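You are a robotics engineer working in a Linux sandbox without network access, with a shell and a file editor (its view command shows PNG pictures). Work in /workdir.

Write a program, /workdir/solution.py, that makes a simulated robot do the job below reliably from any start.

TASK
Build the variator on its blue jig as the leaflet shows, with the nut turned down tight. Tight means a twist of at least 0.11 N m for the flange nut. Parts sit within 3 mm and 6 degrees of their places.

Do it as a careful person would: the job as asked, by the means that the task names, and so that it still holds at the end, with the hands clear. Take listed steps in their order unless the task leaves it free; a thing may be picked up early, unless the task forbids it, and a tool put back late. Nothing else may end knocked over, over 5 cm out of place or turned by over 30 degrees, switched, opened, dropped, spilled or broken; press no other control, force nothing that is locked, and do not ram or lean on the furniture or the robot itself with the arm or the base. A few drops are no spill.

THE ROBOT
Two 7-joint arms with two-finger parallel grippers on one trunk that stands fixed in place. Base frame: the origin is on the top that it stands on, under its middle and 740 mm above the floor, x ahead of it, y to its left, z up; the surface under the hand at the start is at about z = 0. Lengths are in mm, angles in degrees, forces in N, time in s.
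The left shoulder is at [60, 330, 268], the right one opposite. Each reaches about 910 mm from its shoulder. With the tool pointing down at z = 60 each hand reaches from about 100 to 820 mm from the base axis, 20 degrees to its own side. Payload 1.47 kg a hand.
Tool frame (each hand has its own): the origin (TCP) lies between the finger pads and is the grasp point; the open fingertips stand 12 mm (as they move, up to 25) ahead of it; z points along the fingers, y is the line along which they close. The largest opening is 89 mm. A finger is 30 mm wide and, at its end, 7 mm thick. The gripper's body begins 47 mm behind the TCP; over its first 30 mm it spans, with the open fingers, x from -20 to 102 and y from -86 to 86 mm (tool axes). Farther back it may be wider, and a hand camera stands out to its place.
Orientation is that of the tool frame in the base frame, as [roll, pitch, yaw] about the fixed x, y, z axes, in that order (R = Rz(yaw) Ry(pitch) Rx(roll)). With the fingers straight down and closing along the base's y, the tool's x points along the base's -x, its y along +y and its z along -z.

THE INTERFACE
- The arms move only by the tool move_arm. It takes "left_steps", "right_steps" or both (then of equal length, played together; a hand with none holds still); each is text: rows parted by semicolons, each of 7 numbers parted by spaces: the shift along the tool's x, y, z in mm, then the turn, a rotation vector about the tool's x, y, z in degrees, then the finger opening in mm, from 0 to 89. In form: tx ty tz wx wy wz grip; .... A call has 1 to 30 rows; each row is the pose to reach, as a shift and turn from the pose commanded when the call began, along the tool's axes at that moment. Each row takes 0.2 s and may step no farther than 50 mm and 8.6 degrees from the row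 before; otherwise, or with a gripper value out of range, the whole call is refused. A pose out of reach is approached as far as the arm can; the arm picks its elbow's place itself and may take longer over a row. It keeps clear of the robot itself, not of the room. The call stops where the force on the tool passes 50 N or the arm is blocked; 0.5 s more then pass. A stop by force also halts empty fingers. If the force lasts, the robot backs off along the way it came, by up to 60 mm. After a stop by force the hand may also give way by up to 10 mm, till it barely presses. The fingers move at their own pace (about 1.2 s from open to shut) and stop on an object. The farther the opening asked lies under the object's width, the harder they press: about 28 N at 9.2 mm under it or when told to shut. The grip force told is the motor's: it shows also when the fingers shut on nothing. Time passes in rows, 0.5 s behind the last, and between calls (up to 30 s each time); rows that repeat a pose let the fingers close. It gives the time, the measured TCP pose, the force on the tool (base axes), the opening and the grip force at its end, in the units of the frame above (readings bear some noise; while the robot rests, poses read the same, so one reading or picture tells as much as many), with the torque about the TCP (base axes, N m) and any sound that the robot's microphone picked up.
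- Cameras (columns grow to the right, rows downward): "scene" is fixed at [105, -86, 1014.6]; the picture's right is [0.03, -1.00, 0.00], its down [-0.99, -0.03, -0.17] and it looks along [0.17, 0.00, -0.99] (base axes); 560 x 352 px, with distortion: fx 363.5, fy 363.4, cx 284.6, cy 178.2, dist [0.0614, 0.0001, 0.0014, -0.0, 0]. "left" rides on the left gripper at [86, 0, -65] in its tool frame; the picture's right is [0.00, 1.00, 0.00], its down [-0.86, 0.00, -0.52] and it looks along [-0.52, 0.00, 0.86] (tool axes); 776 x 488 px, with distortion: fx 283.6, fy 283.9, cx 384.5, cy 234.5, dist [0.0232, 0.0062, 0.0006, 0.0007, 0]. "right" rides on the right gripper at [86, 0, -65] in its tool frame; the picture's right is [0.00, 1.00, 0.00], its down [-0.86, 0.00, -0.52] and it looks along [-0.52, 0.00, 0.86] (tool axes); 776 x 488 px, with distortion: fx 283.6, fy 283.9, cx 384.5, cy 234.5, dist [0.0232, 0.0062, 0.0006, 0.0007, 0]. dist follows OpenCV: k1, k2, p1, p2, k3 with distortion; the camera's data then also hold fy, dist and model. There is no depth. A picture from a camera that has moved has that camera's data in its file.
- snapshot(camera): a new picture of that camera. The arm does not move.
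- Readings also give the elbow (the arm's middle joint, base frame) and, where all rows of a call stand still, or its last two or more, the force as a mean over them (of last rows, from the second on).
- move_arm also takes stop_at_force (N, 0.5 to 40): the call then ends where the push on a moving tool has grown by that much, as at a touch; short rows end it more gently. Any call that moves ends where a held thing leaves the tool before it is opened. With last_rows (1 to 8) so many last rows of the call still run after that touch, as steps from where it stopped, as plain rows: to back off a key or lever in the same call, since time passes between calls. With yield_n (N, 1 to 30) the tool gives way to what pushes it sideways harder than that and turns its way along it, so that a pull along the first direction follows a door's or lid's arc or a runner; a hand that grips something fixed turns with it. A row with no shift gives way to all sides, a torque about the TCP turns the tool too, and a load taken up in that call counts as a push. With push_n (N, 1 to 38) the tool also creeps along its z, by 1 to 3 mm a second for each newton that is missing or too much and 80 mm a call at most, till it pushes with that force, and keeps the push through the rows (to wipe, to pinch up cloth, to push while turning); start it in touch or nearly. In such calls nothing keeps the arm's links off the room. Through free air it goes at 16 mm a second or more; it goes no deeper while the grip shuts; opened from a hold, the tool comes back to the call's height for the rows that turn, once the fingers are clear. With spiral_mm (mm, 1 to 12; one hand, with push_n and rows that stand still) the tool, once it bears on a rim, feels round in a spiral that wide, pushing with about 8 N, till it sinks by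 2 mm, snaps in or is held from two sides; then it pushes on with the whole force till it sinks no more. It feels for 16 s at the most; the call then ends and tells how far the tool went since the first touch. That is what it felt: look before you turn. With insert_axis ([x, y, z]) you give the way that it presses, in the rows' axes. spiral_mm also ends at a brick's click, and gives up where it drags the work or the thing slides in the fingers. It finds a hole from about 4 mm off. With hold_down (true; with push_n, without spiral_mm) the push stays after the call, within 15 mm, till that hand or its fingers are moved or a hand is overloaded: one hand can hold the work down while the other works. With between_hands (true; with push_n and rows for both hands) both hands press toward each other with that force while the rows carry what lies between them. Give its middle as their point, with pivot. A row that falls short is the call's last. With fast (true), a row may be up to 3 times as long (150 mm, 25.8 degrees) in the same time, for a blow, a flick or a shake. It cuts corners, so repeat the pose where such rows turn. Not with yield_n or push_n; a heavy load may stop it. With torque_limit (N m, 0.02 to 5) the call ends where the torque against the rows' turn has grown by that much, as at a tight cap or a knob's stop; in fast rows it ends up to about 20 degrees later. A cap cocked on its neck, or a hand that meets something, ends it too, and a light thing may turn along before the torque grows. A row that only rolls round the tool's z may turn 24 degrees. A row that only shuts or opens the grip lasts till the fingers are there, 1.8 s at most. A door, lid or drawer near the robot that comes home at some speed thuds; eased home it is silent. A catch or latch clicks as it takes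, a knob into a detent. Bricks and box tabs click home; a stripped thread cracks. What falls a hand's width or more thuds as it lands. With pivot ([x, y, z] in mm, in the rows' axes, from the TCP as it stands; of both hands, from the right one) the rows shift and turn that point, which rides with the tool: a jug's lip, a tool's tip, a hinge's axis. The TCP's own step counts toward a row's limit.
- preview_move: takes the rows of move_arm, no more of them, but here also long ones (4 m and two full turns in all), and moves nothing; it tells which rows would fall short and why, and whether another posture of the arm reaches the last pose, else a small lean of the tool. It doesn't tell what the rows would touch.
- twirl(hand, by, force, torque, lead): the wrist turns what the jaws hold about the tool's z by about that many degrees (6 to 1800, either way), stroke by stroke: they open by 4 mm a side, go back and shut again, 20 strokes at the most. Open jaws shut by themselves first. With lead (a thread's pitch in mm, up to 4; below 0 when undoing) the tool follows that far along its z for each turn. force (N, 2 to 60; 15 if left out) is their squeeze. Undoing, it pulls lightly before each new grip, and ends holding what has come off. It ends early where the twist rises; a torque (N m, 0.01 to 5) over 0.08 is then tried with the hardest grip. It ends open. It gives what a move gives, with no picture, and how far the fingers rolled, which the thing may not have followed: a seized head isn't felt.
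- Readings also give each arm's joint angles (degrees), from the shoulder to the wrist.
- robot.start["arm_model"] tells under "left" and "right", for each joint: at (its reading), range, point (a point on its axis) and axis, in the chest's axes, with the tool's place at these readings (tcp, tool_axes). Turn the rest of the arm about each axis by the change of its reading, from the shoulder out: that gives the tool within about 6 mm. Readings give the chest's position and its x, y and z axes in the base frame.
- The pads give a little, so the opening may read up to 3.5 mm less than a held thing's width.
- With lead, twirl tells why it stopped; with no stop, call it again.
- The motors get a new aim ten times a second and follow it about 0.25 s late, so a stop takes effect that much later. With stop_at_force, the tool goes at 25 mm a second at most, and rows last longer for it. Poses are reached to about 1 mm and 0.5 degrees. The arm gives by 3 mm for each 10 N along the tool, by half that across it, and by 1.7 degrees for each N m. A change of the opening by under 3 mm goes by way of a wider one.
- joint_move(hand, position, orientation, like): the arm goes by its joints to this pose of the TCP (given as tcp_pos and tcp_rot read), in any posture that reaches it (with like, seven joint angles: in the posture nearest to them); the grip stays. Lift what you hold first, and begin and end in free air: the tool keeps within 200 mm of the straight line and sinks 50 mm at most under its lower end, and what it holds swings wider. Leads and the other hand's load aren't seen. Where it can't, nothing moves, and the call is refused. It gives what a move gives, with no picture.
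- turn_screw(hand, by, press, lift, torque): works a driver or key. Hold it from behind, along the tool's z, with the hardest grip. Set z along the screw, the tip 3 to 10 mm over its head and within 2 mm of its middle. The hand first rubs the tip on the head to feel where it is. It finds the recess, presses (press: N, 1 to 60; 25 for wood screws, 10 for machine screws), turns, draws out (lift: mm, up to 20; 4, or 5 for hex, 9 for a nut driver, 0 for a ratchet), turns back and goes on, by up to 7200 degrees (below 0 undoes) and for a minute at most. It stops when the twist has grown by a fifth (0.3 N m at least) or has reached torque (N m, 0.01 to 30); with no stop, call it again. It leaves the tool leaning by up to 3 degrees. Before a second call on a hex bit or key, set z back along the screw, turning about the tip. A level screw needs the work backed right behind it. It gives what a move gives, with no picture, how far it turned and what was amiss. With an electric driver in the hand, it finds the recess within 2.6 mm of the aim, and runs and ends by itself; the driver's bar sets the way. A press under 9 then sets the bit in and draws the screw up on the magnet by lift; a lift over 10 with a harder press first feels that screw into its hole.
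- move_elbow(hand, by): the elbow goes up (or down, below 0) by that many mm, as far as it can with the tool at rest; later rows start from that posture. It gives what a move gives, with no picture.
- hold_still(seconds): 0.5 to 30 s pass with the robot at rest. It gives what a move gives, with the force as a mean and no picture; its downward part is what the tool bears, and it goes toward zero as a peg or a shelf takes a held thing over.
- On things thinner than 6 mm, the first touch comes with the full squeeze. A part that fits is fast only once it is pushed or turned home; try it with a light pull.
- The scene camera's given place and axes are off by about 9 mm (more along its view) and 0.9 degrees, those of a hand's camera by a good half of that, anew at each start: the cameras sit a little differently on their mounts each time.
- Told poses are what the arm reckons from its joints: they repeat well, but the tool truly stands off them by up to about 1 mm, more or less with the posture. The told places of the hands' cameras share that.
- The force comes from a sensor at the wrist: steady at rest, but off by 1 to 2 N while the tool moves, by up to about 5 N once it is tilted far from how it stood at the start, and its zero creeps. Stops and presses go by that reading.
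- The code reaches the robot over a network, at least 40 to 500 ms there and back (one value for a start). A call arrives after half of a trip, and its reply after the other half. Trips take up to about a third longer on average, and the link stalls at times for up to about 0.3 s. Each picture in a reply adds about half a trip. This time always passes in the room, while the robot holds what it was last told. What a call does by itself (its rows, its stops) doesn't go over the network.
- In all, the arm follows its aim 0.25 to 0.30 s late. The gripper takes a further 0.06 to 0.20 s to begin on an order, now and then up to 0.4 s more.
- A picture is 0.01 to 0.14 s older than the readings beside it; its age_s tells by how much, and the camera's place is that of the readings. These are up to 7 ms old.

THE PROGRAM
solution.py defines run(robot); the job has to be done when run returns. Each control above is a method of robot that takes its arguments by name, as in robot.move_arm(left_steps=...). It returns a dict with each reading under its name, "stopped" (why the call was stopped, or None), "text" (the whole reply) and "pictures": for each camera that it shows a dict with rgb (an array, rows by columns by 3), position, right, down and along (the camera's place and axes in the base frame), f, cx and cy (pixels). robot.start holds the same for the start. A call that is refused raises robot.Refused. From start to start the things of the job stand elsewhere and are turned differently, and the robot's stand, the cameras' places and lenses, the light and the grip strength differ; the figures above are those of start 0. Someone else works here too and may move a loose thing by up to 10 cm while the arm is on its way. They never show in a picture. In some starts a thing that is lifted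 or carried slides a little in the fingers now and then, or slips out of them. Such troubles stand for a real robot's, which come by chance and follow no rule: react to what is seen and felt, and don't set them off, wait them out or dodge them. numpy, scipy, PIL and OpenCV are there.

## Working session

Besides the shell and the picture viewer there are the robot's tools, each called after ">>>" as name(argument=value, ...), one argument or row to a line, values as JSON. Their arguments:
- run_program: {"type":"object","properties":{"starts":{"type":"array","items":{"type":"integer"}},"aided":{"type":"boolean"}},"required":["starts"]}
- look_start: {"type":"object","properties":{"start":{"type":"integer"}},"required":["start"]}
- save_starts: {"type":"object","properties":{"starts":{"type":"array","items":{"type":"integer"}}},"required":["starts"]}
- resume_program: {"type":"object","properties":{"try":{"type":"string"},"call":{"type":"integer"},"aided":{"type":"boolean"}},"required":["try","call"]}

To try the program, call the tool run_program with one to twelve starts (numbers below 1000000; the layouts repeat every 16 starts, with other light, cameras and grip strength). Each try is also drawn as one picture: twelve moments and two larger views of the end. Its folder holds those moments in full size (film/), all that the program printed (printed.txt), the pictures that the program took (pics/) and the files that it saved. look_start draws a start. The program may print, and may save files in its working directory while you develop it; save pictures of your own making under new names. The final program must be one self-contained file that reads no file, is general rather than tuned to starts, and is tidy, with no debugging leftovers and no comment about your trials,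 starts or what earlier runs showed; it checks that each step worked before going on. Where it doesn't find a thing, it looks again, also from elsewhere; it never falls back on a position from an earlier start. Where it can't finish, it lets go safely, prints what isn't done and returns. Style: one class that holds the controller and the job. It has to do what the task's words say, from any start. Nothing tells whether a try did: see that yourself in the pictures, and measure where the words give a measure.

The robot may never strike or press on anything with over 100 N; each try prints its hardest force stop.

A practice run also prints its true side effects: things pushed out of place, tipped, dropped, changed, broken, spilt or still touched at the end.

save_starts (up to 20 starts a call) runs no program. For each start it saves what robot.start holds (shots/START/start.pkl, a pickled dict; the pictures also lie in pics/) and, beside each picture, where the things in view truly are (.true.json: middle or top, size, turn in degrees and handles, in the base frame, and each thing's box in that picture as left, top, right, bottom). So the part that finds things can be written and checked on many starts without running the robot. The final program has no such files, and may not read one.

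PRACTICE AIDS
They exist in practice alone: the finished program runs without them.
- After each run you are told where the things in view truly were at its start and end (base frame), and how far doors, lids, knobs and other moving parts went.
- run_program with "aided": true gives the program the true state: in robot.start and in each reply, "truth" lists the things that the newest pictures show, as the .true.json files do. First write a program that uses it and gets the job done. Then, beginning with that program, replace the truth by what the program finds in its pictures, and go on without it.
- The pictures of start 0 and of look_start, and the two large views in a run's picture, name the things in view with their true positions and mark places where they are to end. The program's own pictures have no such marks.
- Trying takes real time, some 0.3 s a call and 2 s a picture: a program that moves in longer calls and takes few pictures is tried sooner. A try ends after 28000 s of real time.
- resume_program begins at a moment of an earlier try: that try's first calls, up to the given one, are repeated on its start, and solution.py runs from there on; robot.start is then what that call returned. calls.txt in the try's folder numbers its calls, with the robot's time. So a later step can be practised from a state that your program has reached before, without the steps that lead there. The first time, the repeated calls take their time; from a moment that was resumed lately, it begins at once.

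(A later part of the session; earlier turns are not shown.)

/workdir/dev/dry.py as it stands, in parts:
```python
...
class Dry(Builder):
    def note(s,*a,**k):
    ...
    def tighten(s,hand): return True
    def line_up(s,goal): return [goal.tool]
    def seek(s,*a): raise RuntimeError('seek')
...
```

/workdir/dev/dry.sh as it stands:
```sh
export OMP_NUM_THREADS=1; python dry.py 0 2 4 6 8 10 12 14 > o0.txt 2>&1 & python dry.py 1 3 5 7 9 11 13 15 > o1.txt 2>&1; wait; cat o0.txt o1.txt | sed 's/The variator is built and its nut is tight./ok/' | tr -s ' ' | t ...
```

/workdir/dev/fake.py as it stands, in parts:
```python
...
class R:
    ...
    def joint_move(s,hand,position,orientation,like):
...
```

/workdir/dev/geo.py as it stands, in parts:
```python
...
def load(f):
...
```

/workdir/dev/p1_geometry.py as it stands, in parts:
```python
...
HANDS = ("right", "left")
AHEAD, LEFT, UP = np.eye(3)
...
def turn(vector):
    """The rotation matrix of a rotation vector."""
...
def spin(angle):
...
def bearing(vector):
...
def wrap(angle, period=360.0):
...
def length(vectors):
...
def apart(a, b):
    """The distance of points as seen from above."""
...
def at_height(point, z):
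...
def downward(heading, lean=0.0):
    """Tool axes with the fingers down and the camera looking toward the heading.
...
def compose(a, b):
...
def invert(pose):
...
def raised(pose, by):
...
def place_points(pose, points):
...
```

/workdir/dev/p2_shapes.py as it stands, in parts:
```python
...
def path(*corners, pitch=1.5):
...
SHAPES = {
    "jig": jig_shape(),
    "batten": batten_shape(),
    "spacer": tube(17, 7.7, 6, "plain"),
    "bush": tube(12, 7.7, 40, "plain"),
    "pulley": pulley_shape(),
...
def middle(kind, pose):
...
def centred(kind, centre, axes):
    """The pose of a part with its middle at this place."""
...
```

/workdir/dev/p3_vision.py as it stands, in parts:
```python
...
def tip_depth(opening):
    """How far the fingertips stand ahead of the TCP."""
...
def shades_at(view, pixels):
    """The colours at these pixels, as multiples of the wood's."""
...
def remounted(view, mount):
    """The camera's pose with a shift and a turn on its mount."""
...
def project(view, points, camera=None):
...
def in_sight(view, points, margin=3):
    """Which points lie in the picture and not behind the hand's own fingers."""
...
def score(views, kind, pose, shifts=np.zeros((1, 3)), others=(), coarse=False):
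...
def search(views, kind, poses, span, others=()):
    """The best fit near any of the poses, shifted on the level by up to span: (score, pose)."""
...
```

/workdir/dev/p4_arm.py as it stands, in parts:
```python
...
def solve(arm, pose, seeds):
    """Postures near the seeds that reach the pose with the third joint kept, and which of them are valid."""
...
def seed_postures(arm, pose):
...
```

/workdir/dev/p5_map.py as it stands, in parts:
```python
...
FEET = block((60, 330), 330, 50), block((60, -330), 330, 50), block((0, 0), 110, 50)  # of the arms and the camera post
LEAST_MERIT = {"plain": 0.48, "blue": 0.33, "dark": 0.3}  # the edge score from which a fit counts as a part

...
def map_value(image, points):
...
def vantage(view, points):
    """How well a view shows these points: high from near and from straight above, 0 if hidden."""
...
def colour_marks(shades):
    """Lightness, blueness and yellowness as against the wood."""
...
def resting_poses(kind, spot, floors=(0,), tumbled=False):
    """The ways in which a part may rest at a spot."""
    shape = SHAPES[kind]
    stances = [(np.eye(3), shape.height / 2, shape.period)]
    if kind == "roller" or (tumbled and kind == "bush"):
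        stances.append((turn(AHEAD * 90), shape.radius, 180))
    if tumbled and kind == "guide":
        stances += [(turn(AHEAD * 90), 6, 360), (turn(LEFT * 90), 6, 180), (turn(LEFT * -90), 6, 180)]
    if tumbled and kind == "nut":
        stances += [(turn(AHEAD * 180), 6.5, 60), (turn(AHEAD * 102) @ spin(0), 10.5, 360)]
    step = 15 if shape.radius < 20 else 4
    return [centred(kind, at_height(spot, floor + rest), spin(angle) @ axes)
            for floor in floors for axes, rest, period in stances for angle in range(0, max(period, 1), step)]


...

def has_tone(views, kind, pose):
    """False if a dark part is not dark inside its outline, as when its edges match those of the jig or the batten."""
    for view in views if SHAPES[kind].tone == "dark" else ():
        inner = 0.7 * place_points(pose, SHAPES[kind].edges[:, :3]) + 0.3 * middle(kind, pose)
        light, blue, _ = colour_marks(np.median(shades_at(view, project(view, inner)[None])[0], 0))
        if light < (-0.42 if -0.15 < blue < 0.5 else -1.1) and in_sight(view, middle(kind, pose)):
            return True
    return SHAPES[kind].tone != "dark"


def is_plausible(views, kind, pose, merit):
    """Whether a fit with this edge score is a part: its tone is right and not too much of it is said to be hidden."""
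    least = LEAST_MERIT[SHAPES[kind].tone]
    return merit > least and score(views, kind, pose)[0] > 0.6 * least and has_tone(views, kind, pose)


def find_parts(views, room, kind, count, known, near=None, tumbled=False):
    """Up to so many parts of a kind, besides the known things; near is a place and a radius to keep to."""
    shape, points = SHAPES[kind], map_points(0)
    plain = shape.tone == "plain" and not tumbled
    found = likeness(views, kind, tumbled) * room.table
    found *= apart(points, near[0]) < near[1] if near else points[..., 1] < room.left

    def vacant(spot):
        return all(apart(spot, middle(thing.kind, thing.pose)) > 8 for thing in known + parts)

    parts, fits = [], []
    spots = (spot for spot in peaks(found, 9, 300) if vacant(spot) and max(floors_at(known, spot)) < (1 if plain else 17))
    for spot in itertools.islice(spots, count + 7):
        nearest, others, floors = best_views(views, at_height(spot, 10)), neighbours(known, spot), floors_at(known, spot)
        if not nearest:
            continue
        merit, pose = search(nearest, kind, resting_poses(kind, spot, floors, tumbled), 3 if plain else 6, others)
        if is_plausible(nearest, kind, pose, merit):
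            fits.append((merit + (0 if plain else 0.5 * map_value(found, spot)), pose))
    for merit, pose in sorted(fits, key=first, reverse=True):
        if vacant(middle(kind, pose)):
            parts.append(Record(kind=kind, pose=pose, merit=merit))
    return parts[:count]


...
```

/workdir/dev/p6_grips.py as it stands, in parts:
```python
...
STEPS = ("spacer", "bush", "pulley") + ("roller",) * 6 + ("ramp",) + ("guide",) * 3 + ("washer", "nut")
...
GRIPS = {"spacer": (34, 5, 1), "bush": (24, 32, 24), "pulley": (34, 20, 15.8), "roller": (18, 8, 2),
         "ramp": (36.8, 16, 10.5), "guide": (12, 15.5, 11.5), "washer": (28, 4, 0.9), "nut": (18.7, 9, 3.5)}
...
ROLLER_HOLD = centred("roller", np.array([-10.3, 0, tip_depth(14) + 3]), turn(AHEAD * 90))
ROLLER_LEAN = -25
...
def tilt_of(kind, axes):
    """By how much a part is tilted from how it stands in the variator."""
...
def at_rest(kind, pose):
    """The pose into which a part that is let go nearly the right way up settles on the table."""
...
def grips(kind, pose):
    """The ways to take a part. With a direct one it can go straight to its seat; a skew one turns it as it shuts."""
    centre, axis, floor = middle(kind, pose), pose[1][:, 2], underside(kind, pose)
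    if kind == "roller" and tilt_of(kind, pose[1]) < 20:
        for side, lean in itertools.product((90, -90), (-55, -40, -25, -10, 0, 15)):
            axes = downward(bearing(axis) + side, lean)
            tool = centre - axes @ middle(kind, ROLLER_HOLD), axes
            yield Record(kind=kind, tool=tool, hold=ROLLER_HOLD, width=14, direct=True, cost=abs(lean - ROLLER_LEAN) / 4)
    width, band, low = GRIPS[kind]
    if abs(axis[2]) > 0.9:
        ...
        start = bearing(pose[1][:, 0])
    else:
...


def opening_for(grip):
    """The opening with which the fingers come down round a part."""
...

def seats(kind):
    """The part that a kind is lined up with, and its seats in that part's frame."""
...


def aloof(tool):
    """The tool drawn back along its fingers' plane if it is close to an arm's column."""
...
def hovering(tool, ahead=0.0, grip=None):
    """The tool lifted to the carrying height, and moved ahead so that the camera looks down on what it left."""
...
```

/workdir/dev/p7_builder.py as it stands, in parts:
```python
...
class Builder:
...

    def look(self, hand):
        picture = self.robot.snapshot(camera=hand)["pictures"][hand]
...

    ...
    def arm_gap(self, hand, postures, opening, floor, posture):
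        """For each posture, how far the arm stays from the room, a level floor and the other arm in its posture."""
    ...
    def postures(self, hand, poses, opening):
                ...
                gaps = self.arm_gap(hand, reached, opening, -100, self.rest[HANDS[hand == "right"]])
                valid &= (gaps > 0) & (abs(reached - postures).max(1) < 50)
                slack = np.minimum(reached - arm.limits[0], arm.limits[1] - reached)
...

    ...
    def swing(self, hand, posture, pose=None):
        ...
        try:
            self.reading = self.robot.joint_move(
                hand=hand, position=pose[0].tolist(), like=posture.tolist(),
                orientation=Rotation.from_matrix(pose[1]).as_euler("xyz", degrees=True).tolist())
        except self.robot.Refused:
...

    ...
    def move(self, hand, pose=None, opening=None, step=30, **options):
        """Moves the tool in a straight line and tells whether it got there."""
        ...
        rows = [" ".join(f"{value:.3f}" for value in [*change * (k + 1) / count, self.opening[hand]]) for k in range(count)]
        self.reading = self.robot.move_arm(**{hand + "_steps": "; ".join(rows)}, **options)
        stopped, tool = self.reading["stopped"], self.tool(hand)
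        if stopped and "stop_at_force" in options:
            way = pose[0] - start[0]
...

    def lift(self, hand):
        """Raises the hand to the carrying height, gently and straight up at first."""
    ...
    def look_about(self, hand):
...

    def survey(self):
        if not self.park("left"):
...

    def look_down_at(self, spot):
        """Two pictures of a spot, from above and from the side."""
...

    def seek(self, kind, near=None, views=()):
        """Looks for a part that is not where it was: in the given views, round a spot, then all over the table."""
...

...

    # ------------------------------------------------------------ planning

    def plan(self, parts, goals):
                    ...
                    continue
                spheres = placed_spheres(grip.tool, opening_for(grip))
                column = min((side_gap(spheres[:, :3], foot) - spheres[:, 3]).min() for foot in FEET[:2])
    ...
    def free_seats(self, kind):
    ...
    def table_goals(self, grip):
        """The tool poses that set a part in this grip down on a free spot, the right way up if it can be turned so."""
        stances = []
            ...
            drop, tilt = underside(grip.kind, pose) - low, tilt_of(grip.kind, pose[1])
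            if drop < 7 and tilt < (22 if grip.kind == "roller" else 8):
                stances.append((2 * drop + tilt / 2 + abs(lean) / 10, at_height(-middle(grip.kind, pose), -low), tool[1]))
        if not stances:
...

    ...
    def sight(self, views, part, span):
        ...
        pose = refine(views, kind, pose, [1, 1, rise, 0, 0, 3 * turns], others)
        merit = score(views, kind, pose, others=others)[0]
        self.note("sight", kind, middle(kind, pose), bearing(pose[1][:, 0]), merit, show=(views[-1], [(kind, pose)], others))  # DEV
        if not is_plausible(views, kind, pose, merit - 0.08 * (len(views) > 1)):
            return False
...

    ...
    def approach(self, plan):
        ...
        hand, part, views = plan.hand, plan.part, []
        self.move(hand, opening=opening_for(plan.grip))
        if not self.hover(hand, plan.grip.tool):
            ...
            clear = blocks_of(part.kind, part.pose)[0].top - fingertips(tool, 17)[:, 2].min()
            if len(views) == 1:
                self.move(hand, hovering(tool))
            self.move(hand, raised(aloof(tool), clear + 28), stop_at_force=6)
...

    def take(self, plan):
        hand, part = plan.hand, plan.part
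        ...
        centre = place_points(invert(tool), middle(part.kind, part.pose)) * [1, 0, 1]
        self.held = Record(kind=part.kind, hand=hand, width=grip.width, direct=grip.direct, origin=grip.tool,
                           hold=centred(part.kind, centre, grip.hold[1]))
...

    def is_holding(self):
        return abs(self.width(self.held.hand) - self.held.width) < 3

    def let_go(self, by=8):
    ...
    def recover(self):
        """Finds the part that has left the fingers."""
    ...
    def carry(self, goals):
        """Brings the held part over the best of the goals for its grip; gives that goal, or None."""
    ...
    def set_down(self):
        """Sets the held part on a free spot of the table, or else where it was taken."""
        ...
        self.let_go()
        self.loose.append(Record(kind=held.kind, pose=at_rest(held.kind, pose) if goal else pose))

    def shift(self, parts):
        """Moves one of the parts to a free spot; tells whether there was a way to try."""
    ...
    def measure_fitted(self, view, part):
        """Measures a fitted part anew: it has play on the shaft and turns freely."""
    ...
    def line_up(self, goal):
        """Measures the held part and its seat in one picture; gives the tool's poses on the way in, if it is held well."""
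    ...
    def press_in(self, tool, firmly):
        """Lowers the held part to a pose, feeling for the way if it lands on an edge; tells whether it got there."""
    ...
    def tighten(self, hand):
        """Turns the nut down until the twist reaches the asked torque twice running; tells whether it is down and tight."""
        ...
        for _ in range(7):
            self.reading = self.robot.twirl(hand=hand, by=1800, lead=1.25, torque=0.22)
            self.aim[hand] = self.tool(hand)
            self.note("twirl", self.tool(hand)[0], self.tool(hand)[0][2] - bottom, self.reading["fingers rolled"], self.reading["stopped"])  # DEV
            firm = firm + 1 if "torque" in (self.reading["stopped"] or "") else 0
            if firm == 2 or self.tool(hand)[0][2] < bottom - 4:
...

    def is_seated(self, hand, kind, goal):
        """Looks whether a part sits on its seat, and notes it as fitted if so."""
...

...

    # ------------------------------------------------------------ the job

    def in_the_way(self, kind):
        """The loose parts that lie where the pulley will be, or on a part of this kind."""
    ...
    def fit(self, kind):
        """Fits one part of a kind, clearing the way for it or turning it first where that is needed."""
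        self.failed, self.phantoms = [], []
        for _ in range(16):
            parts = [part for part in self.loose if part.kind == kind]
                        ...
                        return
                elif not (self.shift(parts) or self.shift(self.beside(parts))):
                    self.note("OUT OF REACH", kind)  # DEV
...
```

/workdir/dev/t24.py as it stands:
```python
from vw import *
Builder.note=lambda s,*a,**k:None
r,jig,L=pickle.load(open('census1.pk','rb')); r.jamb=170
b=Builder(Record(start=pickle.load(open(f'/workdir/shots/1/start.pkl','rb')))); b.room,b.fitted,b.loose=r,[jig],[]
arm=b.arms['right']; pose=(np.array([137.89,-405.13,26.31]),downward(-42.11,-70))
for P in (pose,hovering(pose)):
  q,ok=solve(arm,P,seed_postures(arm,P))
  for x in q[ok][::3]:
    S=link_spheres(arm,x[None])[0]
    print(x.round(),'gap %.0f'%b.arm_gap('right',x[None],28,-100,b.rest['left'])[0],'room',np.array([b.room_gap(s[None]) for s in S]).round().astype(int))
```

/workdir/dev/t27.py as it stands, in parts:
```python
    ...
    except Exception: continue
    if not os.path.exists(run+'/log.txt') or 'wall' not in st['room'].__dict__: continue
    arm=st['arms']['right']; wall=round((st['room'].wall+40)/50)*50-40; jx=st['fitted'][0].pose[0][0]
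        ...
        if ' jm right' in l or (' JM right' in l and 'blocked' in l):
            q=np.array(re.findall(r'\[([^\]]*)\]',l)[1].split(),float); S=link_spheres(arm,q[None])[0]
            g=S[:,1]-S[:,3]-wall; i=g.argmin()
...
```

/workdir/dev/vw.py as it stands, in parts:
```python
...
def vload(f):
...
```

View /workdir/dev/a.png

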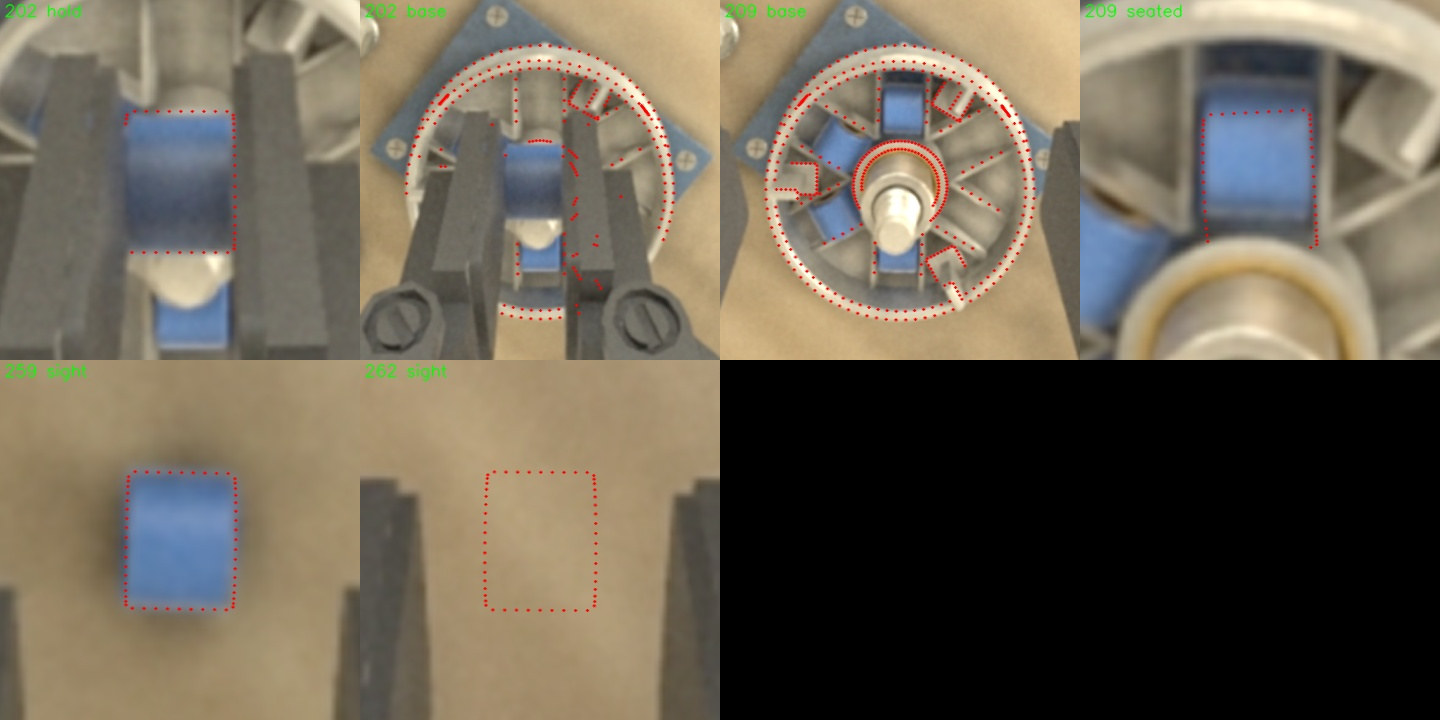

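```bash
cd /workdir/dev; cat vw.py; cat > t28.py <<'E'
from vw import *
import glob,re
def tone(v,pose):
    inner = 0.7 * place_points(pose, SHAPES['roller'].edges[:, :3]) + 0.3 * middle('roller', pose)
    ok=in_sight(v,inner)
    if ok.sum()<10: return None
    sh=shades_at(v, project(v, inner[ok])[None])[0]
    l,b,_=colour_marks(np.median(sh,0)); return l,b
for run in sorted(glob.glob('/workdir/runs/022_*')+glob.glob('/workdir/runs/014_*')):
    fs=sorted(glob.glob(run+'/v_*.pk')); st=pickle.load(open(sorted(glob.glob(run+'/state_*.pk'),key=lambda f:int(f.split('_')[-1][:-3]))[0],'rb'))
    jig=st['fitted'][0].pose; R=[];J=[]
    for f in fs[:14]:
        v=vload(f); v.camera=remounted(v,st['mounts'][v.hand])
        for p in st['loose']:
            if p.kind=='roller' and vantage(v,p.pose[0])>0.3:
                t=tone(v,p.pose); R+=[t] if t else []
        for x,y in ((30,0),(-25,0),(0,45),(0,-45),(25,30),(-25,-30)):
            pose=centred('roller',place_points(jig,np.array([x,y,17.])),turn(AHEAD*90))
            if vantage(v,pose[0])>0.3:
                t=tone(v,pose); J+=[t] if t else []
    R,J=np.array(R),np.array(J)
    print(run[14:],'roller blue',np.percentile(R[:,1],[0,10,50,90]).round(2),'light',np.percentile(R[:,0],[10,50,90]).round(2),' jig blue',np.percentile(J[:,1],[10,50,90]).round(2),'light',np.percentile(J[:,0],[10,50,90]).round(2))
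E
python t28.py
```

```text
from lib import *
import sys,time
np.set_printoptions(suppress=True,precision=2,linewidth=190)
NAMES={'spacer ring':'spacer','pulley bush':'bush','pulley half':'pulley','ramp plate':'ramp','roller weight':'roller','slide guide':'guide','thick washer':'washer','flange nut':'nut','grooved batten':'batten','variator leaflet':'leaflet'}
def vload(f):
    d=pickle.load(open(f,'rb')); p=dict(d['picture']); p['rgb']=cv2.imdecode(p['rgb'],-1)
    v=make_view(p,d['hand'],d['tool'],d['opening']); v.camera=d['camera']; v.truth=d['truth'] or []; v.fitted=d['fitted']; v.loose=d['loose']; v.held=d['held']; v.name=f.split('/')[-2]+':'+f[-7:-3]
    return v
def vfiles(pat,test=lambda d:True):
    for f in sorted(glob.glob('/workdir/runs/%s/v_*.pk'%pat)):
        if test(pickle.load(open(f,'rb'))): yield f
def tru(v,kind): return [t for t in v.truth if NAMES.get(t['name'])==kind]
014_start1 roller blue [0.47 1.06 1.18 1.27] light [-0.38 -0.26 -0.07]  jig blue [0.41 0.69 0.77] light [-0.6  -0.39 -0.06]
014_start11 roller blue [0.97 1.06 1.27 1.38] light [-0.33 -0.19 -0.03]  jig blue [0.71 0.8  0.85] light [-0.33 -0.25 -0.13]Traceback (most recent call last):
  File "/workdir/dev/t28.py", line 10, in <module>
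    fs=sorted(glob.glob(run+'/v_*.pk')); st=pickle.load(open(sorted(glob.glob(run+'/state_*.pk'),key=lambda f:int(f.split('_')[-1][:-3]))[0],'rb'))
                                                             ~~~~~~~~~~~~~~~~~~~~~~~~~~~~~~~~~~~~~~~~~~~~~~~~~~~~~~~~~~~~~~~~~~~~~~~~~~~~^^^
IndexError: list index out of range
```

```bash
cd /workdir/dev; sed -i "s/^    fs=sorted(glob.glob(run+'\/v_\*.pk')); st=/    if not glob.glob(run+'\/state_*.pk'): continue\n&/" t28.py; python t28.py; du -sh /workdir/runs; df -h /workdir | tail -1
```

```text
014_start1 roller blue [0.47 1.06 1.18 1.27] light [-0.38 -0.26 -0.07]  jig blue [0.41 0.69 0.77] light [-0.6  -0.39 -0.06]
014_start11 roller blue [0.97 1.06 1.27 1.38] light [-0.33 -0.19 -0.03]  jig blue [0.71 0.8  0.85] light [-0.33 -0.25 -0.13]
014_start13 roller blue [0.86 0.92 1.2  1.32] light [-0.43 -0.2  -0.08]  jig blue [0.59 0.76 0.85] light [-0.34 -0.23  0.04]
014_start3 roller blue [0.39 0.99 1.22 1.32] light [-0.38 -0.22 -0.03]  jig blue [0.68 0.76 0.93] light [-0.43 -0.3  -0.15]
014_start4 roller blue [0.37 1.02 1.28 1.47] light [-0.3  -0.1   0.03]  jig blue [0.68 0.8  0.87] light [-0.37 -0.3  -0.18]
014_start9 roller blue [1.   1.11 1.24 1.33] light [-0.27 -0.18 -0.1 ]  jig blue [0.69 0.78 0.85] light [-0.36 -0.27 -0.15]
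022_start12 roller blue [1.08 1.12 1.25 1.38] light [-0.27 -0.15 -0.03]  jig blue [0.66 0.75 0.85] light [-0.45 -0.29 -0.14]
022_start14 roller blue [0.97 1.1  1.3  1.41] light [-0.53 -0.24 -0.1 ]  jig blue [0.68 0.8  0.91] light [-0.37 -0.28 -0.02]
022_start15 roller blue [0.31 0.53 1.18 1.29] light [-0.34 -0.22 -0.1 ]  jig blue [0.71 0.79 0.85] light [-0.37 -0.27 -0.14]
022_start18 roller blue [0.93 1.07 1.17 1.35] light [-0.44 -0.22 -0.02]  jig blue [0.7  0.76 0.82] light [-0.4  -0.27 -0.07]
022_start29 roller blue [0.93 0.99 1.18 1.28] light [-0.49 -0.27 -0.04]  jig blue [0.57 0.77 0.86] light [-0.34 -0.21  0.1 ]
022_start6 roller blue [0.94 1.09 1.27 1.38] light [-0.3  -0.18 -0.03]  jig blue [0.7  0.79 0.87] light [-0.4  -0.26 -0.09]
022_start7 roller blue [1.09 1.12 1.26 1.42] light [-0.36 -0.15 -0.05]  jig blue [0.6  0.79 0.85] light [-0.36 -0.19  0.12]
022_start9 roller blue [1.01 1.09 1.25 1.32] light [-0.24 -0.18 -0.09]  jig blue [0.69 0.78 0.84] light [-0.36 -0.27 -0.15]
3.5G	/workdir/runs
/dev/vda        252G  5.5G   76G   7% /
```

```bash
cd /workdir/dev; cat > t29.py <<'E'
from vw import *
import re
def blueness(v,pose):
    inner = 0.7 * place_points(pose, SHAPES['roller'].edges[:, :3]) + 0.3 * middle('roller', pose)
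    return np.percentile(colour_marks(shades_at(v, project(v, inner)[None])[0])[1],[30,50,75])
def test(v,kind,seat,others):
    angles = range(0, 60, 5) if kind == "nut" else (0, -4, 4) if SHAPES[kind].period else (0,)
    steps=np.arange(-2,2.1,.4); shifts=np.array([(x,y,0) for x in steps for y in steps if np.hypot(x,y)<2.3])
    best=[]
    for a in angles:
        pose=centred(kind, middle(kind, seat), spin(a) @ seat[1]); s=score([v],kind,pose,shifts,others); best.append((s.max(),(pose[0]+shifts[s.argmax()],pose[1])))
    return max(best,key=first)
out={}
for run in sorted(glob.glob('/workdir/runs/022_*')+glob.glob('/workdir/runs/014_*')+glob.glob('/workdir/runs/013_*')):
    if not os.path.exists(run+'/log.txt'): continue
    for l in open(run+'/log.txt'):
        if ' seated ' in l:
            n,kind=int(l.split()[0]),l.split()[3]; v=vload(run+'/v_%04d.pk'%n); c=np.array(re.findall(r'\[([^\]]*)\]',l)[0].split(),float)
            b=Builder.__new__(Builder); b.fitted=v.fitted; b.held=None; b.note=lambda *a,**k:None
            base,places=b.free_seats(kind)
            if base.kind=='pulley': b.measure_fitted(v,base)
            others=[(t.kind,t.pose) for t in v.fitted]
            if kind in('roller','guide'):
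                for p in places:
                    seat=compose(base.pose,p); m,pose=test(v,kind,seat,others); pos=apart(middle(kind,seat),c)<10
                    out.setdefault((kind,pos),[]).append(np.r_[m,blueness(v,pose) if kind=='roller' else has_tone([v],kind,pose)])
            else:
                m=max(test(v,kind,compose(base.pose,p),others)[0] for p in places[:3 if SHAPES[kind].period==120 else 1]); out.setdefault((kind,True),[]).append([m])
                b.fitted=v.fitted+[Record(kind=kind,pose=centred(kind,c,spin(float(l.split()[-2]))))]; others=[(t.kind,t.pose) for t in b.fitted]
                if kind!='nut':
                    k2=STEPS[STEPS.index(kind)+1]; base,places=b.free_seats(k2)
                    if k2 not in('roller','guide'): out.setdefault((k2,False),[]).append([max(test(v,k2,compose(base.pose,p),others)[0] for p in places[:3 if SHAPES[k2].period==120 else 1])])
for k in sorted(out): print(k,len(out[k]),np.percentile(out[k],[0,5,50,95,100],axis=0).T.round(2).tolist())
E
time python t29.py
```

```text
('bush', False) 18 [[0.2, 0.2, 0.27, 0.32, 0.32]]
('bush', True) 18 [[0.84, 0.85, 0.88, 0.9, 0.9]]
('guide', np.False_) 48 [[-0.03, -0.01, 0.07, 0.13, 0.16], [0.0, 0.0, 1.0, 1.0, 1.0]]
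('guide', np.True_) 46 [[0.41, 0.47, 0.6, 0.72, 0.78], [1.0, 1.0, 1.0, 1.0, 1.0]]
('nut', False) 14 [[0.25, 0.25, 0.27, 0.29, 0.3]]
('nut', True) 12 [[0.54, 0.57, 0.62, 0.69, 0.7]]
('pulley', False) 18 [[0.11, 0.12, 0.15, 0.17, 0.18]]
('pulley', True) 18 [[0.75, 0.75, 0.82, 0.83, 0.84]]
('ramp', True) 16 [[0.68, 0.69, 0.8, 0.85, 0.86]]
('roller', np.False_) 272 [[0.11, 0.22, 0.32, 0.55, 0.72], [0.14, 0.19, 0.24, 0.28, 1.08], [0.16, 0.22, 0.27, 0.32, 1.25], [0.19, 0.25, 0.3, 0.37, 1.37]]
('roller', np.True_) 107 [[0.67, 0.71, 0.77, 0.83, 0.87], [0.97, 1.06, 1.2, 1.42, 1.54], [1.05, 1.22, 1.32, 1.45, 1.57], [1.22, 1.27, 1.39, 1.49, 1.58]]
('spacer', True) 18 [[0.54, 0.57, 0.64, 0.72, 0.74]]
('washer', True) 14 [[0.8, 0.81, 0.83, 0.87, 0.88]]
real	0m57.261s
user	0m56.163s
sys	0m1.030s
```

```bash
cd /workdir/runs; for f in */log.txt; do awk -v f=${f%/log.txt} '/ PLAN /{p=$0} / LOST /{t=$2+0; print f, $4, "t_since_lift_start=" t-tl, "| " prev} / mv / && /None/{ if (w>0 && $(NF-1)<w-2) {tl=$2+0}; w=$(NF-1)} {prev=substr($0,1,60)}' $f; done | cut -c1-150; grep -h -B7 "LOST nut" 022_start18/log.txt | cut -c1-140
```

```text
014_start1 spacer t_since_lift_start=7 | 73 182s jm left [38 -24 20 158 12 45 48] [38 -24 20 158 12 4
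014_start1 bush t_since_lift_start=2 | 138 297s mv left [382.64 -44.11 144.41] [0.46 -1.09 -12.51] 
014_start11 washer t_since_lift_start=3 | 328 673s mv left [490.86 -17.52 121.23] [0.14 0.22 -6.73] [0
014_start11 nut t_since_lift_start=0 | 364 740s mv left [272.74 -139.67 124.31] [0.36 0.27 0.29] [-
014_start3 roller t_since_lift_start=4 | 51 137s jm left [57 -30 0 162 0 49 57] [56 -31 1 162 0 48 56
014_start3 pulley t_since_lift_start=2 | 109 244s mv left [137.56 -32.38 136.53] [-0.36 -0.12 -0.33] 
014_start3 guide t_since_lift_start=5 | 320 612s JM right [53 -9 0 144 -0 45 114] [51 -9 2 144 0 45 
022_start18 spacer t_since_lift_start=1 | 70 140s mv right [163.28 148.70 120.92] [0.72 1.30 -72.82] [
022_start18 ramp t_since_lift_start=5 | 299 488s JM left [53 -6 0 141 0 45 -38] [52 -5 1 140 -0 45 -
022_start18 nut t_since_lift_start=4 | 489 771s jm left [61 -6 0 142 0 44 31] [57 -6 4 142 1 44 30]
022_start29 roller t_since_lift_start=0 | 153 263s mv left [170.91 -119.58 134.24] [0.29 -0.12 -0.14] 
022_start29 roller t_since_lift_start=3 | 196 327s mv left [355.47 -159.12 134.14] [0.33 -0.18 0.76] [
022_start29 ramp t_since_lift_start=4 | 310 495s jm left [65 -20 0 154 0 46 34] [62 -20 2 154 1 45 3
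022_start29 washer t_since_lift_start=5 | 437 687s JM right [46 -17 20 153 8 44 28] [45 -18 21 153 9 4
483 762s sight nut [173.89 -146.19 6.91] 0.44 0.80
484 763s mv left [173.89 -146.19 66.91] [0.11 0.39 -0.41] [0.50 -0.40 0.40] 27.10 None
485 766s mv left [173.89 -146.19 29.40] [-0.19 0.09 0.10] [0.10 -0.30 0.30] 27.10 None
486 767s mv left [173.89 -146.19 29.40] [-0.19 0.19 -0.10] [0.30 -0.20 0.30] 18.70 None
487 768s mv left [173.89 -146.19 49.40] [-0.09 0.19 0.20] [0.10 -0.40 0.40] 18.70 None
488 770s mv left [173.89 -146.19 123.89] [-0.19 0.49 0.11] [0.10 -0.40 -0.10] 18.70 None
489 771s jm left [61 -6 0 142 0 44 31] [57 -6 4 142 1 44 30] None
489 771s LOST nut [203.74 -93.03 67.08] 6.50
```

```bash
cd /workdir/dev; cp -r /workdir/dev /tmp/dev_bak_022 2>/dev/null; python - <<'E'
def sub(f,a,b):
    s=open(f).read(); assert s.count(a)==1,(f,a,s.count(a)); open(f,'w').write(s.replace(a,b))
def between(f,a,b,new):
    s=open(f).read(); i=s.index(a); j=s.index(b,i); open(f,'w').write(s[:i]+new+s[j:])
between('p5_map.py','def has_tone','def is_plausible','''def has_tone(view, kind, pose):
    """Whether a dark or blue part shows its colour inside its outline; edges alone also match the jig or the batten."""
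    inner = 0.7 * place_points(pose, SHAPES[kind].edges[:, :3]) + 0.3 * middle(kind, pose)
    shades = shades_at(view, project(view, inner)[None])[0]
    light, blue, _ = colour_marks(np.median(shades, 0))
    toned = {"dark": light < (-0.42 if -0.15 < blue < 0.5 else -1.1), "blue": np.percentile(colour_marks(shades)[1], 75) > 0.97}
    return SHAPES[kind].tone == "plain" or (toned[SHAPES[kind].tone] and in_sight(view, middle(kind, pose)))


''')
sub('p5_map.py','''    return merit > least and score(views, kind, pose)[0] > 0.6 * least and has_tone(views, kind, pose)''','''    return merit > least and score(views, kind, pose)[0] > 0.6 * least and any(has_tone(view, kind, pose) for view in views)''')
sub('p5_map.py','''            fits.append((merit + (0 if plain else 0.5 * map_value(found, spot)), pose))
    for merit, pose in sorted''','''            fits.append((merit + (0 if plain else 0.5 * map_value(found, spot)), merit, pose))
    for _, merit, pose in sorted''')
sub('p5_map.py',"(turn(AHEAD * 102) @ spin(0), 10.5, 360)","(turn(AHEAD * NUT_ON_SIDE), 10.5, 360)")
sub('p5_map.py','''LEAST_MERIT = {''','''NUT_ON_SIDE = 102  # its tilt when it lies on its flange's rim and a flat
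LEAST_MERIT = {''')
between('p6_grips.py','    width, band, low = GRIPS[kind]','def seats','''    upright = abs(axis[2]) > 0.9
    width, band, low = GRIPS[kind]
    point, start, faces = at_height(centre, floor + band), bearing(pose[1][:, 0]), {"guide": 90, "nut": 60}.get(kind, 15)
    if not upright:
        point, low, start, faces = centre, 1.5, bearing(axis), 90 if kind == "roller" else 180
    if kind == "nut" and axis[2] < 0.9:
        point, width, faces = pose[0] + 1.2 * axis, 2 * SHAPES[kind].radius, 15 if upright else 180
    leans = (0, -15, -30, -45) + (() if kind in ("pulley", "ramp") else (10, 20, 30, -60, -70))
    for angle, lean, x in itertools.product(range(0, 360, 15), leans, (0, -9, 9, -12.5, 12.5)):
        skew, slope = wrap(angle, faces), np.radians(lean)
        lowest = floor + (min(low, band - 13) if lean and upright and kind in ("bush", "guide") else low)
        depth = (point[2] - lowest - 15 * abs(np.sin(slope)) + x * np.sin(slope)) / np.cos(slope)
        if depth > (-1 if lean < -65 else 1.5) and abs(skew) < 31:
            axes = downward(start + angle, lean)
            across = 14 if kind == "roller" and not upright and abs(wrap(angle, 180)) > 45 else width
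            tool = point - axes @ [x, 0, tip_depth(across) - min(depth, 8)], axes
            hold = compose(invert(tool), centred(kind, centre, spin(skew) @ pose[1]))
            direct = lean == x == skew == 0 and tilt_of(kind, pose[1]) < 20 and kind != "roller"
            direct &= kind != "guide" or hold[1][0, 0] > 0.9
            yield Record(kind=kind, tool=tool, hold=hold, width=across, direct=direct,
                         opening=across + (6 if kind == "pulley" else 9) + (not upright) * abs(skew) / 7,
                         cost=abs(lean) / 4 + abs(x) / 3 + abs(skew) / 2 + 2 * max(0, 4 - depth))


''')
sub('p6_grips.py','''            yield Record(kind=kind, tool=tool, hold=ROLLER_HOLD, width=14, direct=True, cost=abs(lean - ROLLER_LEAN) / 4)''','''            yield Record(kind=kind, tool=tool, hold=ROLLER_HOLD, width=14, direct=True, opening=23,
                         cost=abs(lean - ROLLER_LEAN) / 4)''')
s=open('p7_builder.py').read()
s=s.replace("opening_for(grip)","grip.opening").replace("opening_for(plan.grip)","plan.grip.opening"); open('p7_builder.py','w').write(s)
f='p7_builder.py'
sub(f,'''    def look(self, hand):''','''    def read(self, reply):
        """Takes in the reply to a move and gives why it stopped. An arm that has met the room keeps farther off."""
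        self.reading, stopped = reply, reply["stopped"] or ""
        self.room.wall += 5 * ("something outside" in stopped)
        return stopped

    def look(self, hand):''')
sub(f,'''            self.reading = self.robot.joint_move(
                hand=hand, position=pose[0].tolist(), like=posture.tolist(),
                orientation=Rotation.from_matrix(pose[1]).as_euler("xyz", degrees=True).tolist())''','''            self.read(self.robot.joint_move(
                hand=hand, position=pose[0].tolist(), like=posture.tolist(),
                orientation=Rotation.from_matrix(pose[1]).as_euler("xyz", degrees=True).tolist()))''')
sub(f,'''        self.reading = self.robot.move_arm(**{hand + "_steps": "; ".join(rows)}, **options)
        stopped, tool = self.reading["stopped"], self.tool(hand)
''','''        stopped = self.read(self.robot.move_arm(**{hand + "_steps": "; ".join(rows)}, **options))
        tool = self.tool(hand)
''')
sub(f,'''            self.reading = self.robot.twirl(hand=hand, by=1800, lead=1.25, torque=0.22)''','''            stopped = self.read(self.robot.twirl(hand=hand, by=1800, lead=1.25, torque=0.22))''')
sub(f,'''"torque" in (self.reading["stopped"] or "") else 0''','''"torque" in stopped else 0''')
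between(f,'    def seek(','    # ------------------------------------------------------------ planning','''    def spot(self, kind, views, area=None):
        """Notes the likeliest part of a kind that the views show besides the known ones; tells whether there is one."""
        known = self.known() + [part for part in self.phantoms if part.kind == kind]
        parts = [part for tumbled in (False, True) if views
                 for part in find_parts(views, self.room, kind, 1, known, area, tumbled)]
        self.note("SEEK", kind, len(views), *[x for p in parts for x in (middle(kind, p.pose), p.pose[1][:, 2], p.merit)])  # DEV
        self.loose += sorted(parts, key=lambda part: part.merit)[-1:]
        return bool(parts)

    def seek(self, kind, near=None, views=()):
        """Looks for a part that is not where it was: in the given views, round a spot, then all over the table."""
        if near is not None and (self.spot(kind, views, (near, 120)) or self.spot(kind, self.look_down_at(near), (near, 200))):
            return True
        if kind == STEPS[len(self.fitted) - 1] != "nut":
            views = self.look_down_at(self.fitted[0].pose[0])
            if any(self.is_seated(kind, view) for view in views):
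                return True
        return self.spot(kind, [*views] + [view for hand in HANDS for view in self.look_about(hand)])

''')
sub(f,'''            if drop < 7 and tilt < (22 if grip.kind == "roller" else 8):
                stances.append((2 * drop + tilt / 2 + abs(lean) / 10, at_height(-middle(grip.kind, pose), -low), tool[1]))''','''            halfway = grip.kind == "nut" and abs(tilt - NUT_ON_SIDE) < 13
            if drop < 7 and (halfway or tilt < {"roller": 22, "nut": 35}.get(grip.kind, 8)):
                stances.append((2 * drop + tilt / 2 + abs(lean) / 10, at_height(-middle(grip.kind, pose), -low), tool[1]))''')
sub(f,'''"""The tool poses that set a part in this grip down on a free spot, the right way up if it can be turned so."""''','''"""The tool poses that set a part in this grip on a free spot, the right way up or, for the nut, halfway there."""''')
sub(f,'''        merit = score(views, kind, pose, others=others)[0]
        self.note("sight"''','''        merit = score(views[-1:], kind, pose, others=others)[0]
        self.note("sight"''')
sub(f,'''is_plausible(views, kind, pose, merit - 0.08 * (len(views) > 1))''','''is_plausible(views, kind, pose, merit)''')
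between(f,'''            if len(views) == 1:
                self.move(hand, hovering(tool))''','    def take(','''            way = [hovering(tool)] * (len(views) == 1) + [raised(aloof(tool), clear + 28)]
            if not all(self.move(hand, pose, stop_at_force=6) for pose in way):
                break
        else:
            if self.move(hand, aloof(tool), stop_at_force=4) and apart(aloof(tool)[0], tool[0]):
                self.move(hand, tool, step=3, stop_at_force=4)
            if length(self.tool(hand)[0] - tool[0]) < 2.2:
                return True
        self.note("BLOCKED", self.tool(hand)[0] - tool[0])  # DEV
        self.failed.append((hand, tool))
        self.lift(hand)
        return False

''')
between(f,'''        self.held = Record(kind=part.kind''','    def is_holding','''        self.held = Record(kind=part.kind, hand=hand, width=grip.width, opening=grip.opening, direct=grip.direct,
                           origin=grip.tool, hold=centred(part.kind, centre, grip.hold[1]))
        self.loose = [other for other in self.loose if other is not part]
        if self.is_holding():
            self.lift(hand)
            return True
        self.note("MISSED", self.width(hand))  # DEV
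        self.failed.append((hand, grip.tool))
        self.phantoms += [part] * (len(self.failed) > 2)
        self.let_go()
        self.seek(part.kind, part.pose[0])
        return False

''')
sub(f,'''        self.loose.append(Record(kind=held.kind, pose=at_rest(held.kind, pose) if goal else pose))''','''        if tilt_of(held.kind, pose[1]) < 40:
            self.loose.append(Record(kind=held.kind, pose=at_rest(held.kind, pose) if goal else pose))
        else:
            self.seek(held.kind, pose[0])''')
between(f,'    def is_seated(','    # ------------------------------------------------------------ the job','''    def is_seated(self, kind, view):
        """Notes a part as fitted if the picture shows it on one of its free seats."""
        base, places = self.free_seats(kind)
        if base.kind == "pulley":
            self.measure_fitted(view, base)
        others, places = [(thing.kind, thing.pose) for thing in self.fitted], [compose(base.pose, place) for place in places]
        poses = [centred(kind, middle(kind, seat), spin(angle) @ seat[1]) for seat in places[:6] for angle in (0, -5, 5)]
        merit, pose = search([view], kind, poses, 2, others)
        off = min(apart(middle(kind, pose), middle(kind, seat)) for seat in places)
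        self.note("seated", kind, middle(kind, pose), off, bearing(pose[1][:, 0]), merit, show=(view, [(kind, pose)], others))  # DEV
        least, reach = {"roller": (0.6, 5), "guide": (0.3, 3.5)}.get(kind, (0.45, 3))
        if merit > least and off < reach and has_tone(view, kind, pose):
            self.fitted.append(Record(kind=kind, pose=pose))
            return True
        return False

    def release(self):
        """Lets go of a part on its seat, the nut once it is tight, and looks whether it sits there."""
        hand, kind = self.held.hand, self.held.kind
        firm = kind != "nut" or self.tighten(hand)
        self.let_go(3 if kind == "roller" else 6)
        if not firm:
            raise RuntimeError("the nut does not turn down tight")
        self.move(hand, hovering(self.aim[hand], 50 * (kind != "roller")), opening=70)
        if not self.is_seated(kind, self.look(hand)):
            self.note("NOT SEATED", kind)  # DEV
            jig = self.fitted[0].pose[0]
            views = self.look_down_at(jig)
            if not any(self.is_seated(kind, view) for view in views):
                self.seek(kind, jig, views)

    def insert(self):
        """Brings the held part to a seat; where it will not go in, it is set down to be taken anew."""
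        for _ in range(3):
            goal = self.carry(self.seat_goals)
            stages = goal and self.line_up(goal)
            if not stages:
                break
            if all(self.press_in(tool, tool is stages[-1] and self.held.kind != "roller") for tool in stages):
                return self.release()
            self.note("JAM", self.held.kind)  # DEV
            self.lift(self.held.hand)
        self.set_down() if self.is_holding() else self.recover()

''')
between(f,'''        self.failed, self.phantoms = [], []
        for _ in range(16):''','''                elif not (self.shift(parts)''','''        self.failed, self.phantoms, count = [], [], len(self.fitted)
        for _ in range(20):
            if len(self.fitted) > count:
                return
            parts = [part for part in self.loose if part.kind == kind]
            if not parts:
                if not self.seek(kind):
                    if not self.phantoms:
                        raise RuntimeError(f"no {kind} is found")
                    self.failed, self.phantoms = [], []
            elif not self.shift(self.in_the_way(kind)):
                plan = self.plan(parts, self.seat_goals)
                if plan:
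                    if self.take(plan):
                        self.insert()
''')
E
sed -i 's/opening_for(grip)/grip.opening/g' t20.py
python - <<'E'
s=open('/workdir/dev/dry.py').read()
a=s.index("    def is_seated"); b=s.index("    def survey")
s=s[:a]+'''    def is_seated(s,kind,view):
        s.fitted.append(Record(kind=kind,pose=compose(s.goal.base.pose,s.goal.place))); return True
'''+s[b:]
s=s.replace("def line_up(s,goal): return [goal.tool]","def line_up(s,goal): s.goal=goal; return [goal.tool]")
open('/workdir/dev/dry.py','w').write(s)
E
cat t11.py; python t24.py;  python t20.py 1 nut
```

```text
from t7 import *
import sys
M=pickle.load(open('mounts.pk','rb'))
for s in range(int(sys.argv[1]),16,2):
    V=survey(s); T=truth(V); t=time.time()
    j=M[s,'right'][1]; r=read_room(V,Record(leaflet=(485,-1000,1000)),j[0])
    b=[(c,tt['yaw']) for k,c,tt in T if k=='batten'][0]
    out='%d'%s
    known=[Record(kind='jig',pose=j)]+r.battens
    for kind in ("pulley", "ramp", "washer", "spacer", "bush", "nut", "roller", "guide"):
        n=STEPS.count(kind)
        P=find_parts(V,r,kind,n,known); known+=P
        tr=[c for k,c,_ in T if k==kind]
        for p in P:
            c=middle(kind,p.pose); d=min(tr,key=lambda x:apart(x,c))
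            if length(d-c)>3 or p.merit<0.55 or abs(d[2]-c[2])>1.2: out+='\n    %s %s true %s merit %.2f'%(kind,c.round(),d,p.merit)
        for c in tr:
            if not any(apart(middle(kind,p.pose),c)<4 for p in P): out+='\n    MISSED %s %s'%(kind,c)
    pickle.dump((r,known[0],known[1+len(r.battens):]),open('census%d.pk'%s,'wb'))
    print(out,round(time.time()-t,1),flush=True)
import resource; print("MB", resource.getrusage(0).ru_maxrss//1024)
[ -65.   29.   20.  143.   -8.   81. -172.] gap -21 room [213 240 187 124  81  48  10 -14 -21  22  35 -21 -19   3  57  31  11]
[-20.  29. -20. 143.   7.  80. 171.] gap 1 room [213 201 240 182 158 128  73  44  26  84  52   1  10  61  57  31  11]
[ -88.   36.   40.  143.  -18.   84. -160.] gap -41 room [213 209 145 100  59  14   3  -6 -41  -8  24 -33 -34 -32  57  31  11]
[  3.  36. -40. 143.  17.  83. 160.] gap 11 room [213 186 213 223 217 191 132  95  72 128  61  15  37  94  57  31  11]
[-121.   74.   65.  139.  -42.  106. -129.] gap -66 room [213 167  86  48   4 -26 -57 -66 -55 -59  -7 -54 -63 -51  57  31  11]
[ 36.  74. -65. 139.  41. 105. 128.] gap 11 room [213 190 168 239 278 298 322 264 210 231  79  58 114 175  57  31  11]
[-110.   25.   65.  143.  -12.   98. -162.] gap -38 room [213 181 141 147 129  81  50  29 -12  19  19 -38 -34 -26  51  25   5]
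[ 24.  25. -65. 143.  11.  98. 161.] gap 5 room [213 185 185 249 257 222 172 125  86 134  53   7  33  94  51  25   5]
[ 122.14 -390.93    0.  ] 16.56523327457762
head -58 lean -70 [-11.35  -0.    26.75] col 28 15 [[], []]
head -43 lean -70 [-11.35   0.    26.75] col 32 15 [[], []]
head -28 lean -70 [-11.35   0.    26.75] col 27 15 [[17], []]
```

```bash
cd /workdir/dev; sed -i 's/abs(reached - postures).max(1) < 50/abs(reached - postures).max(1) < 60/' p7_builder.py; python t20.py 1 nut; export OMP_NUM_THREADS=1; (python t11.py 0 > o0.txt 2>&1 & python t11.py 1 > o1.txt 2>&1; wait); cat o0.txt o1.txt | tr -s ' ' | tr '\n' ';'; echo; bash dry.sh | grep -v "^[0-9]* ok" | cut -c1-600; cat o0.txt o1.txt | grep -c "is built"
```

```text
[ 122.14 -390.93    0.  ] 16.56523327457762
head -58 lean -70 [-11.35  -0.    26.75] col 28 15 [[], []]
head -43 lean -70 [-11.35   0.    26.75] col 32 15 [[], []]
head -28 lean -70 [-11.35   0.    26.75] col 27 15 [[17], []]
0; roller [ 236. -251. 9.] true [ 235. -252. 9.] merit 0.54; guide [ 423. -215. 9.] true [ 423. -216. 9.] merit 0.52 16.2;2; roller [338. 4. 17.] true [339. 4. 17.] merit 0.46; guide [379. 40. 9.] true [380. 39. 9.] merit 0.32; guide [ 367. -227. 9.] true [ 369. -227. 9.] merit 0.40 16.1;4 14.5;6; guide [ 303. -233. 9.] true [ 303. -234. 9.] merit 0.48 13.9;8; guide [ 296. -158. 9.] true [ 296. -157. 9.] merit 0.55; guide [ 333. -194. 9.] true [ 333. -193. 9.] merit 0.51 13.5;10; guide [ 413. -393. 9.] true [ 413. -394. 9.] merit 0.44; guide [417. 54. 9.] true [417. 53. 9.] merit 0.47 15.3;12 14.7;14 14.2;MB 341;1; roller [ 435. -490. 9.] true [ 436. -493. 9.] merit 0.79; guide [192. -80. 9.] true [192. -82. 9.] merit 0.50; guide [ 396. -322. 9.] true [ 396. -324. 9.] merit 0.52 16.6;3; roller [473. 21. 9.] true [473. 20.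 9.] merit 0.51; guide [ 356. -344. 9.] true [ 356. -343. 9.] merit 0.52 16.0;5; guide [ 446. -242. 9.] true [ 446. -242. 9.] merit 0.52 14.8;7; guide [366. -85. 9.] true [367. -85. 9.] merit 0.44; guide [ 218. -180. 9.] true [ 219. -179. 9.] merit 0.49 13.8;9; spacer [ 194. -159. 3.] true [ 194. -160. 3.] merit 0.54 13.8;11 15.9;13; roller [ 351. -238. 17.] true [ 351. -238. 20.] merit 0.53; guide [194. -82. 9.] true [194. -82. 9.] merit 0.54; guide [198. 123. 9.] true [199. 123. 9.] merit 0.50 14.8;15; roller [ 307. -223. 7.] true [ 307. -226. 7.] merit 0.52; guide [ 468. -151. 9.] true [ 469. -151. 9.] merit 0.52; guide [152. -21. 9.] true [153. -21. 9.] merit 0.51 14.6;MB 336;
1 Stopped: seek. Not done: nut.; calls; 291; 21s; PLAN roller table_goals left 8 [288 -94 47] 63 -25; PLAN spacer table_goals right 23 [ 192 -294 29] -165 20; PLAN roller table_goals right 36 [ 469 -431 27] 150 0; PLAN guide table_goals right 11 [ 163 -171 33] -112 10; OUT OF REACH nut
15
```

```bash
cd /workdir/dev; cat > t24.py <<'E'
from vw import *
Builder.note=lambda s,*a,**k:None
r,jig,L=pickle.load(open('census1.pk','rb'))
b=Builder(Record(start=pickle.load(open(f'/workdir/shots/1/start.pkl','rb')))); b.room,b.fitted,b.loose=r,[jig],[]
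arm=b.arms['right']; p=[p for p in L if p.kind=='nut'][0]
for g in grips('nut',p.pose):
  if abs(bearing(-g.tool[1][:,0])+43)<3 and g.tool[1][2,0]>0.9 and middle('nut',g.hold)[0]<-11:
    P=hovering(g.tool); print(P[0],g.tool[0],r.wall)
    q,ok=solve(arm,P,seed_postures(arm,P))
    q2,ok2=solve(arm,g.tool,q)
    for x,o,y,o2 in list(zip(q,ok,q2,ok2))[::3]:
        print(x.round(),o,'gap %.0f'%b.arm_gap('right',x[None],28,-100,b.rest['left'])[0],y.round(),o2,'gap %.0f'%b.arm_gap('right',y[None],28,-100,b.rest['left'])[0])
E
python t24.py
```

```text
[ 144.64 -412.22  117.82] [ 137.58 -405.54   26.31] -637.0
[-44.  10.   0. 144.  -0.  96. 180.] False gap -20 [-44.  27.   0. 143.  -0.  80. 180.] False gap -13
[ -64.   11.   20.  144.   -2.   96. -177.] False gap -24 [ -66.   29.   20.  143.   -8.   81. -171.] True gap -24
[-23.  11. -20. 144.   2.  96. 177.] False gap -16 [-21.  29. -20. 143.   7.  81. 171.] True gap -3
[ -84.   13.   40.  144.   -5.   96. -173.] False gap -29 [ -89.   36.   40.  143.  -18.   84. -160.] True gap -39
[ -3.  13. -40. 144.   4.  96. 173.] False gap -11 [  2.  36. -40. 143.  17.  84. 160.] True gap 6
[-111.   25.   65.  143.  -11.   98. -162.] True gap -41 [-122.   74.   65.  139.  -42.  106. -129.] True gap -65
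[ 23.  25. -65. 143.  11.  98. 162.] True gap -0 [ 35.  74. -65. 139.  41. 105. 129.] True gap 6
[-132.  145.   90.  131.  -27.  152.  -58.] False gap -46 [-134.  177.   90.  113.   -6.  178.   -8.] False gap -51
[ 144.64 -412.22  117.82] [ 130.98 -399.29   26.73] -637.0
[-44.  10.   0. 144.  -0.  96. 180.] False gap -20 [-44.  26.   0. 145.  -0.  79. 180.] False gap -16
[ -64.   11.   20.  144.   -2.   96. -177.] False gap -24 [ -66.   28.   20.  145.   -8.   80. -172.] True gap -29
[-23.  11. -20. 144.   2.  96. 177.] False gap -16 [-21.  28. -20. 145.   7.  80. 172.] True gap -6
[ -84.   13.   40.  144.   -5.   96. -173.] False gap -29 [ -90.   35.   40.  144.  -18.   83. -160.] True gap -42
[ -3.  13. -40. 144.   4.  96. 173.] False gap -11 [  2.  35. -40. 144.  17.  82. 160.] True gap 7
[-111.   25.   65.  143.  -11.   98. -162.] True gap -41 [-124.   74.   65.  140.  -42.  105. -128.] True gap -60
[ 23.  25. -65. 143.  11.  98. 162.] True gap -0 [ 36.  74. -65. 140.  42. 105. 128.] True gap 13
[-132.  145.   90.  131.  -27.  152.  -58.] False gap -46 [-134.  177.   90.  114.   -5.  178.   -8.] False gap -51
```

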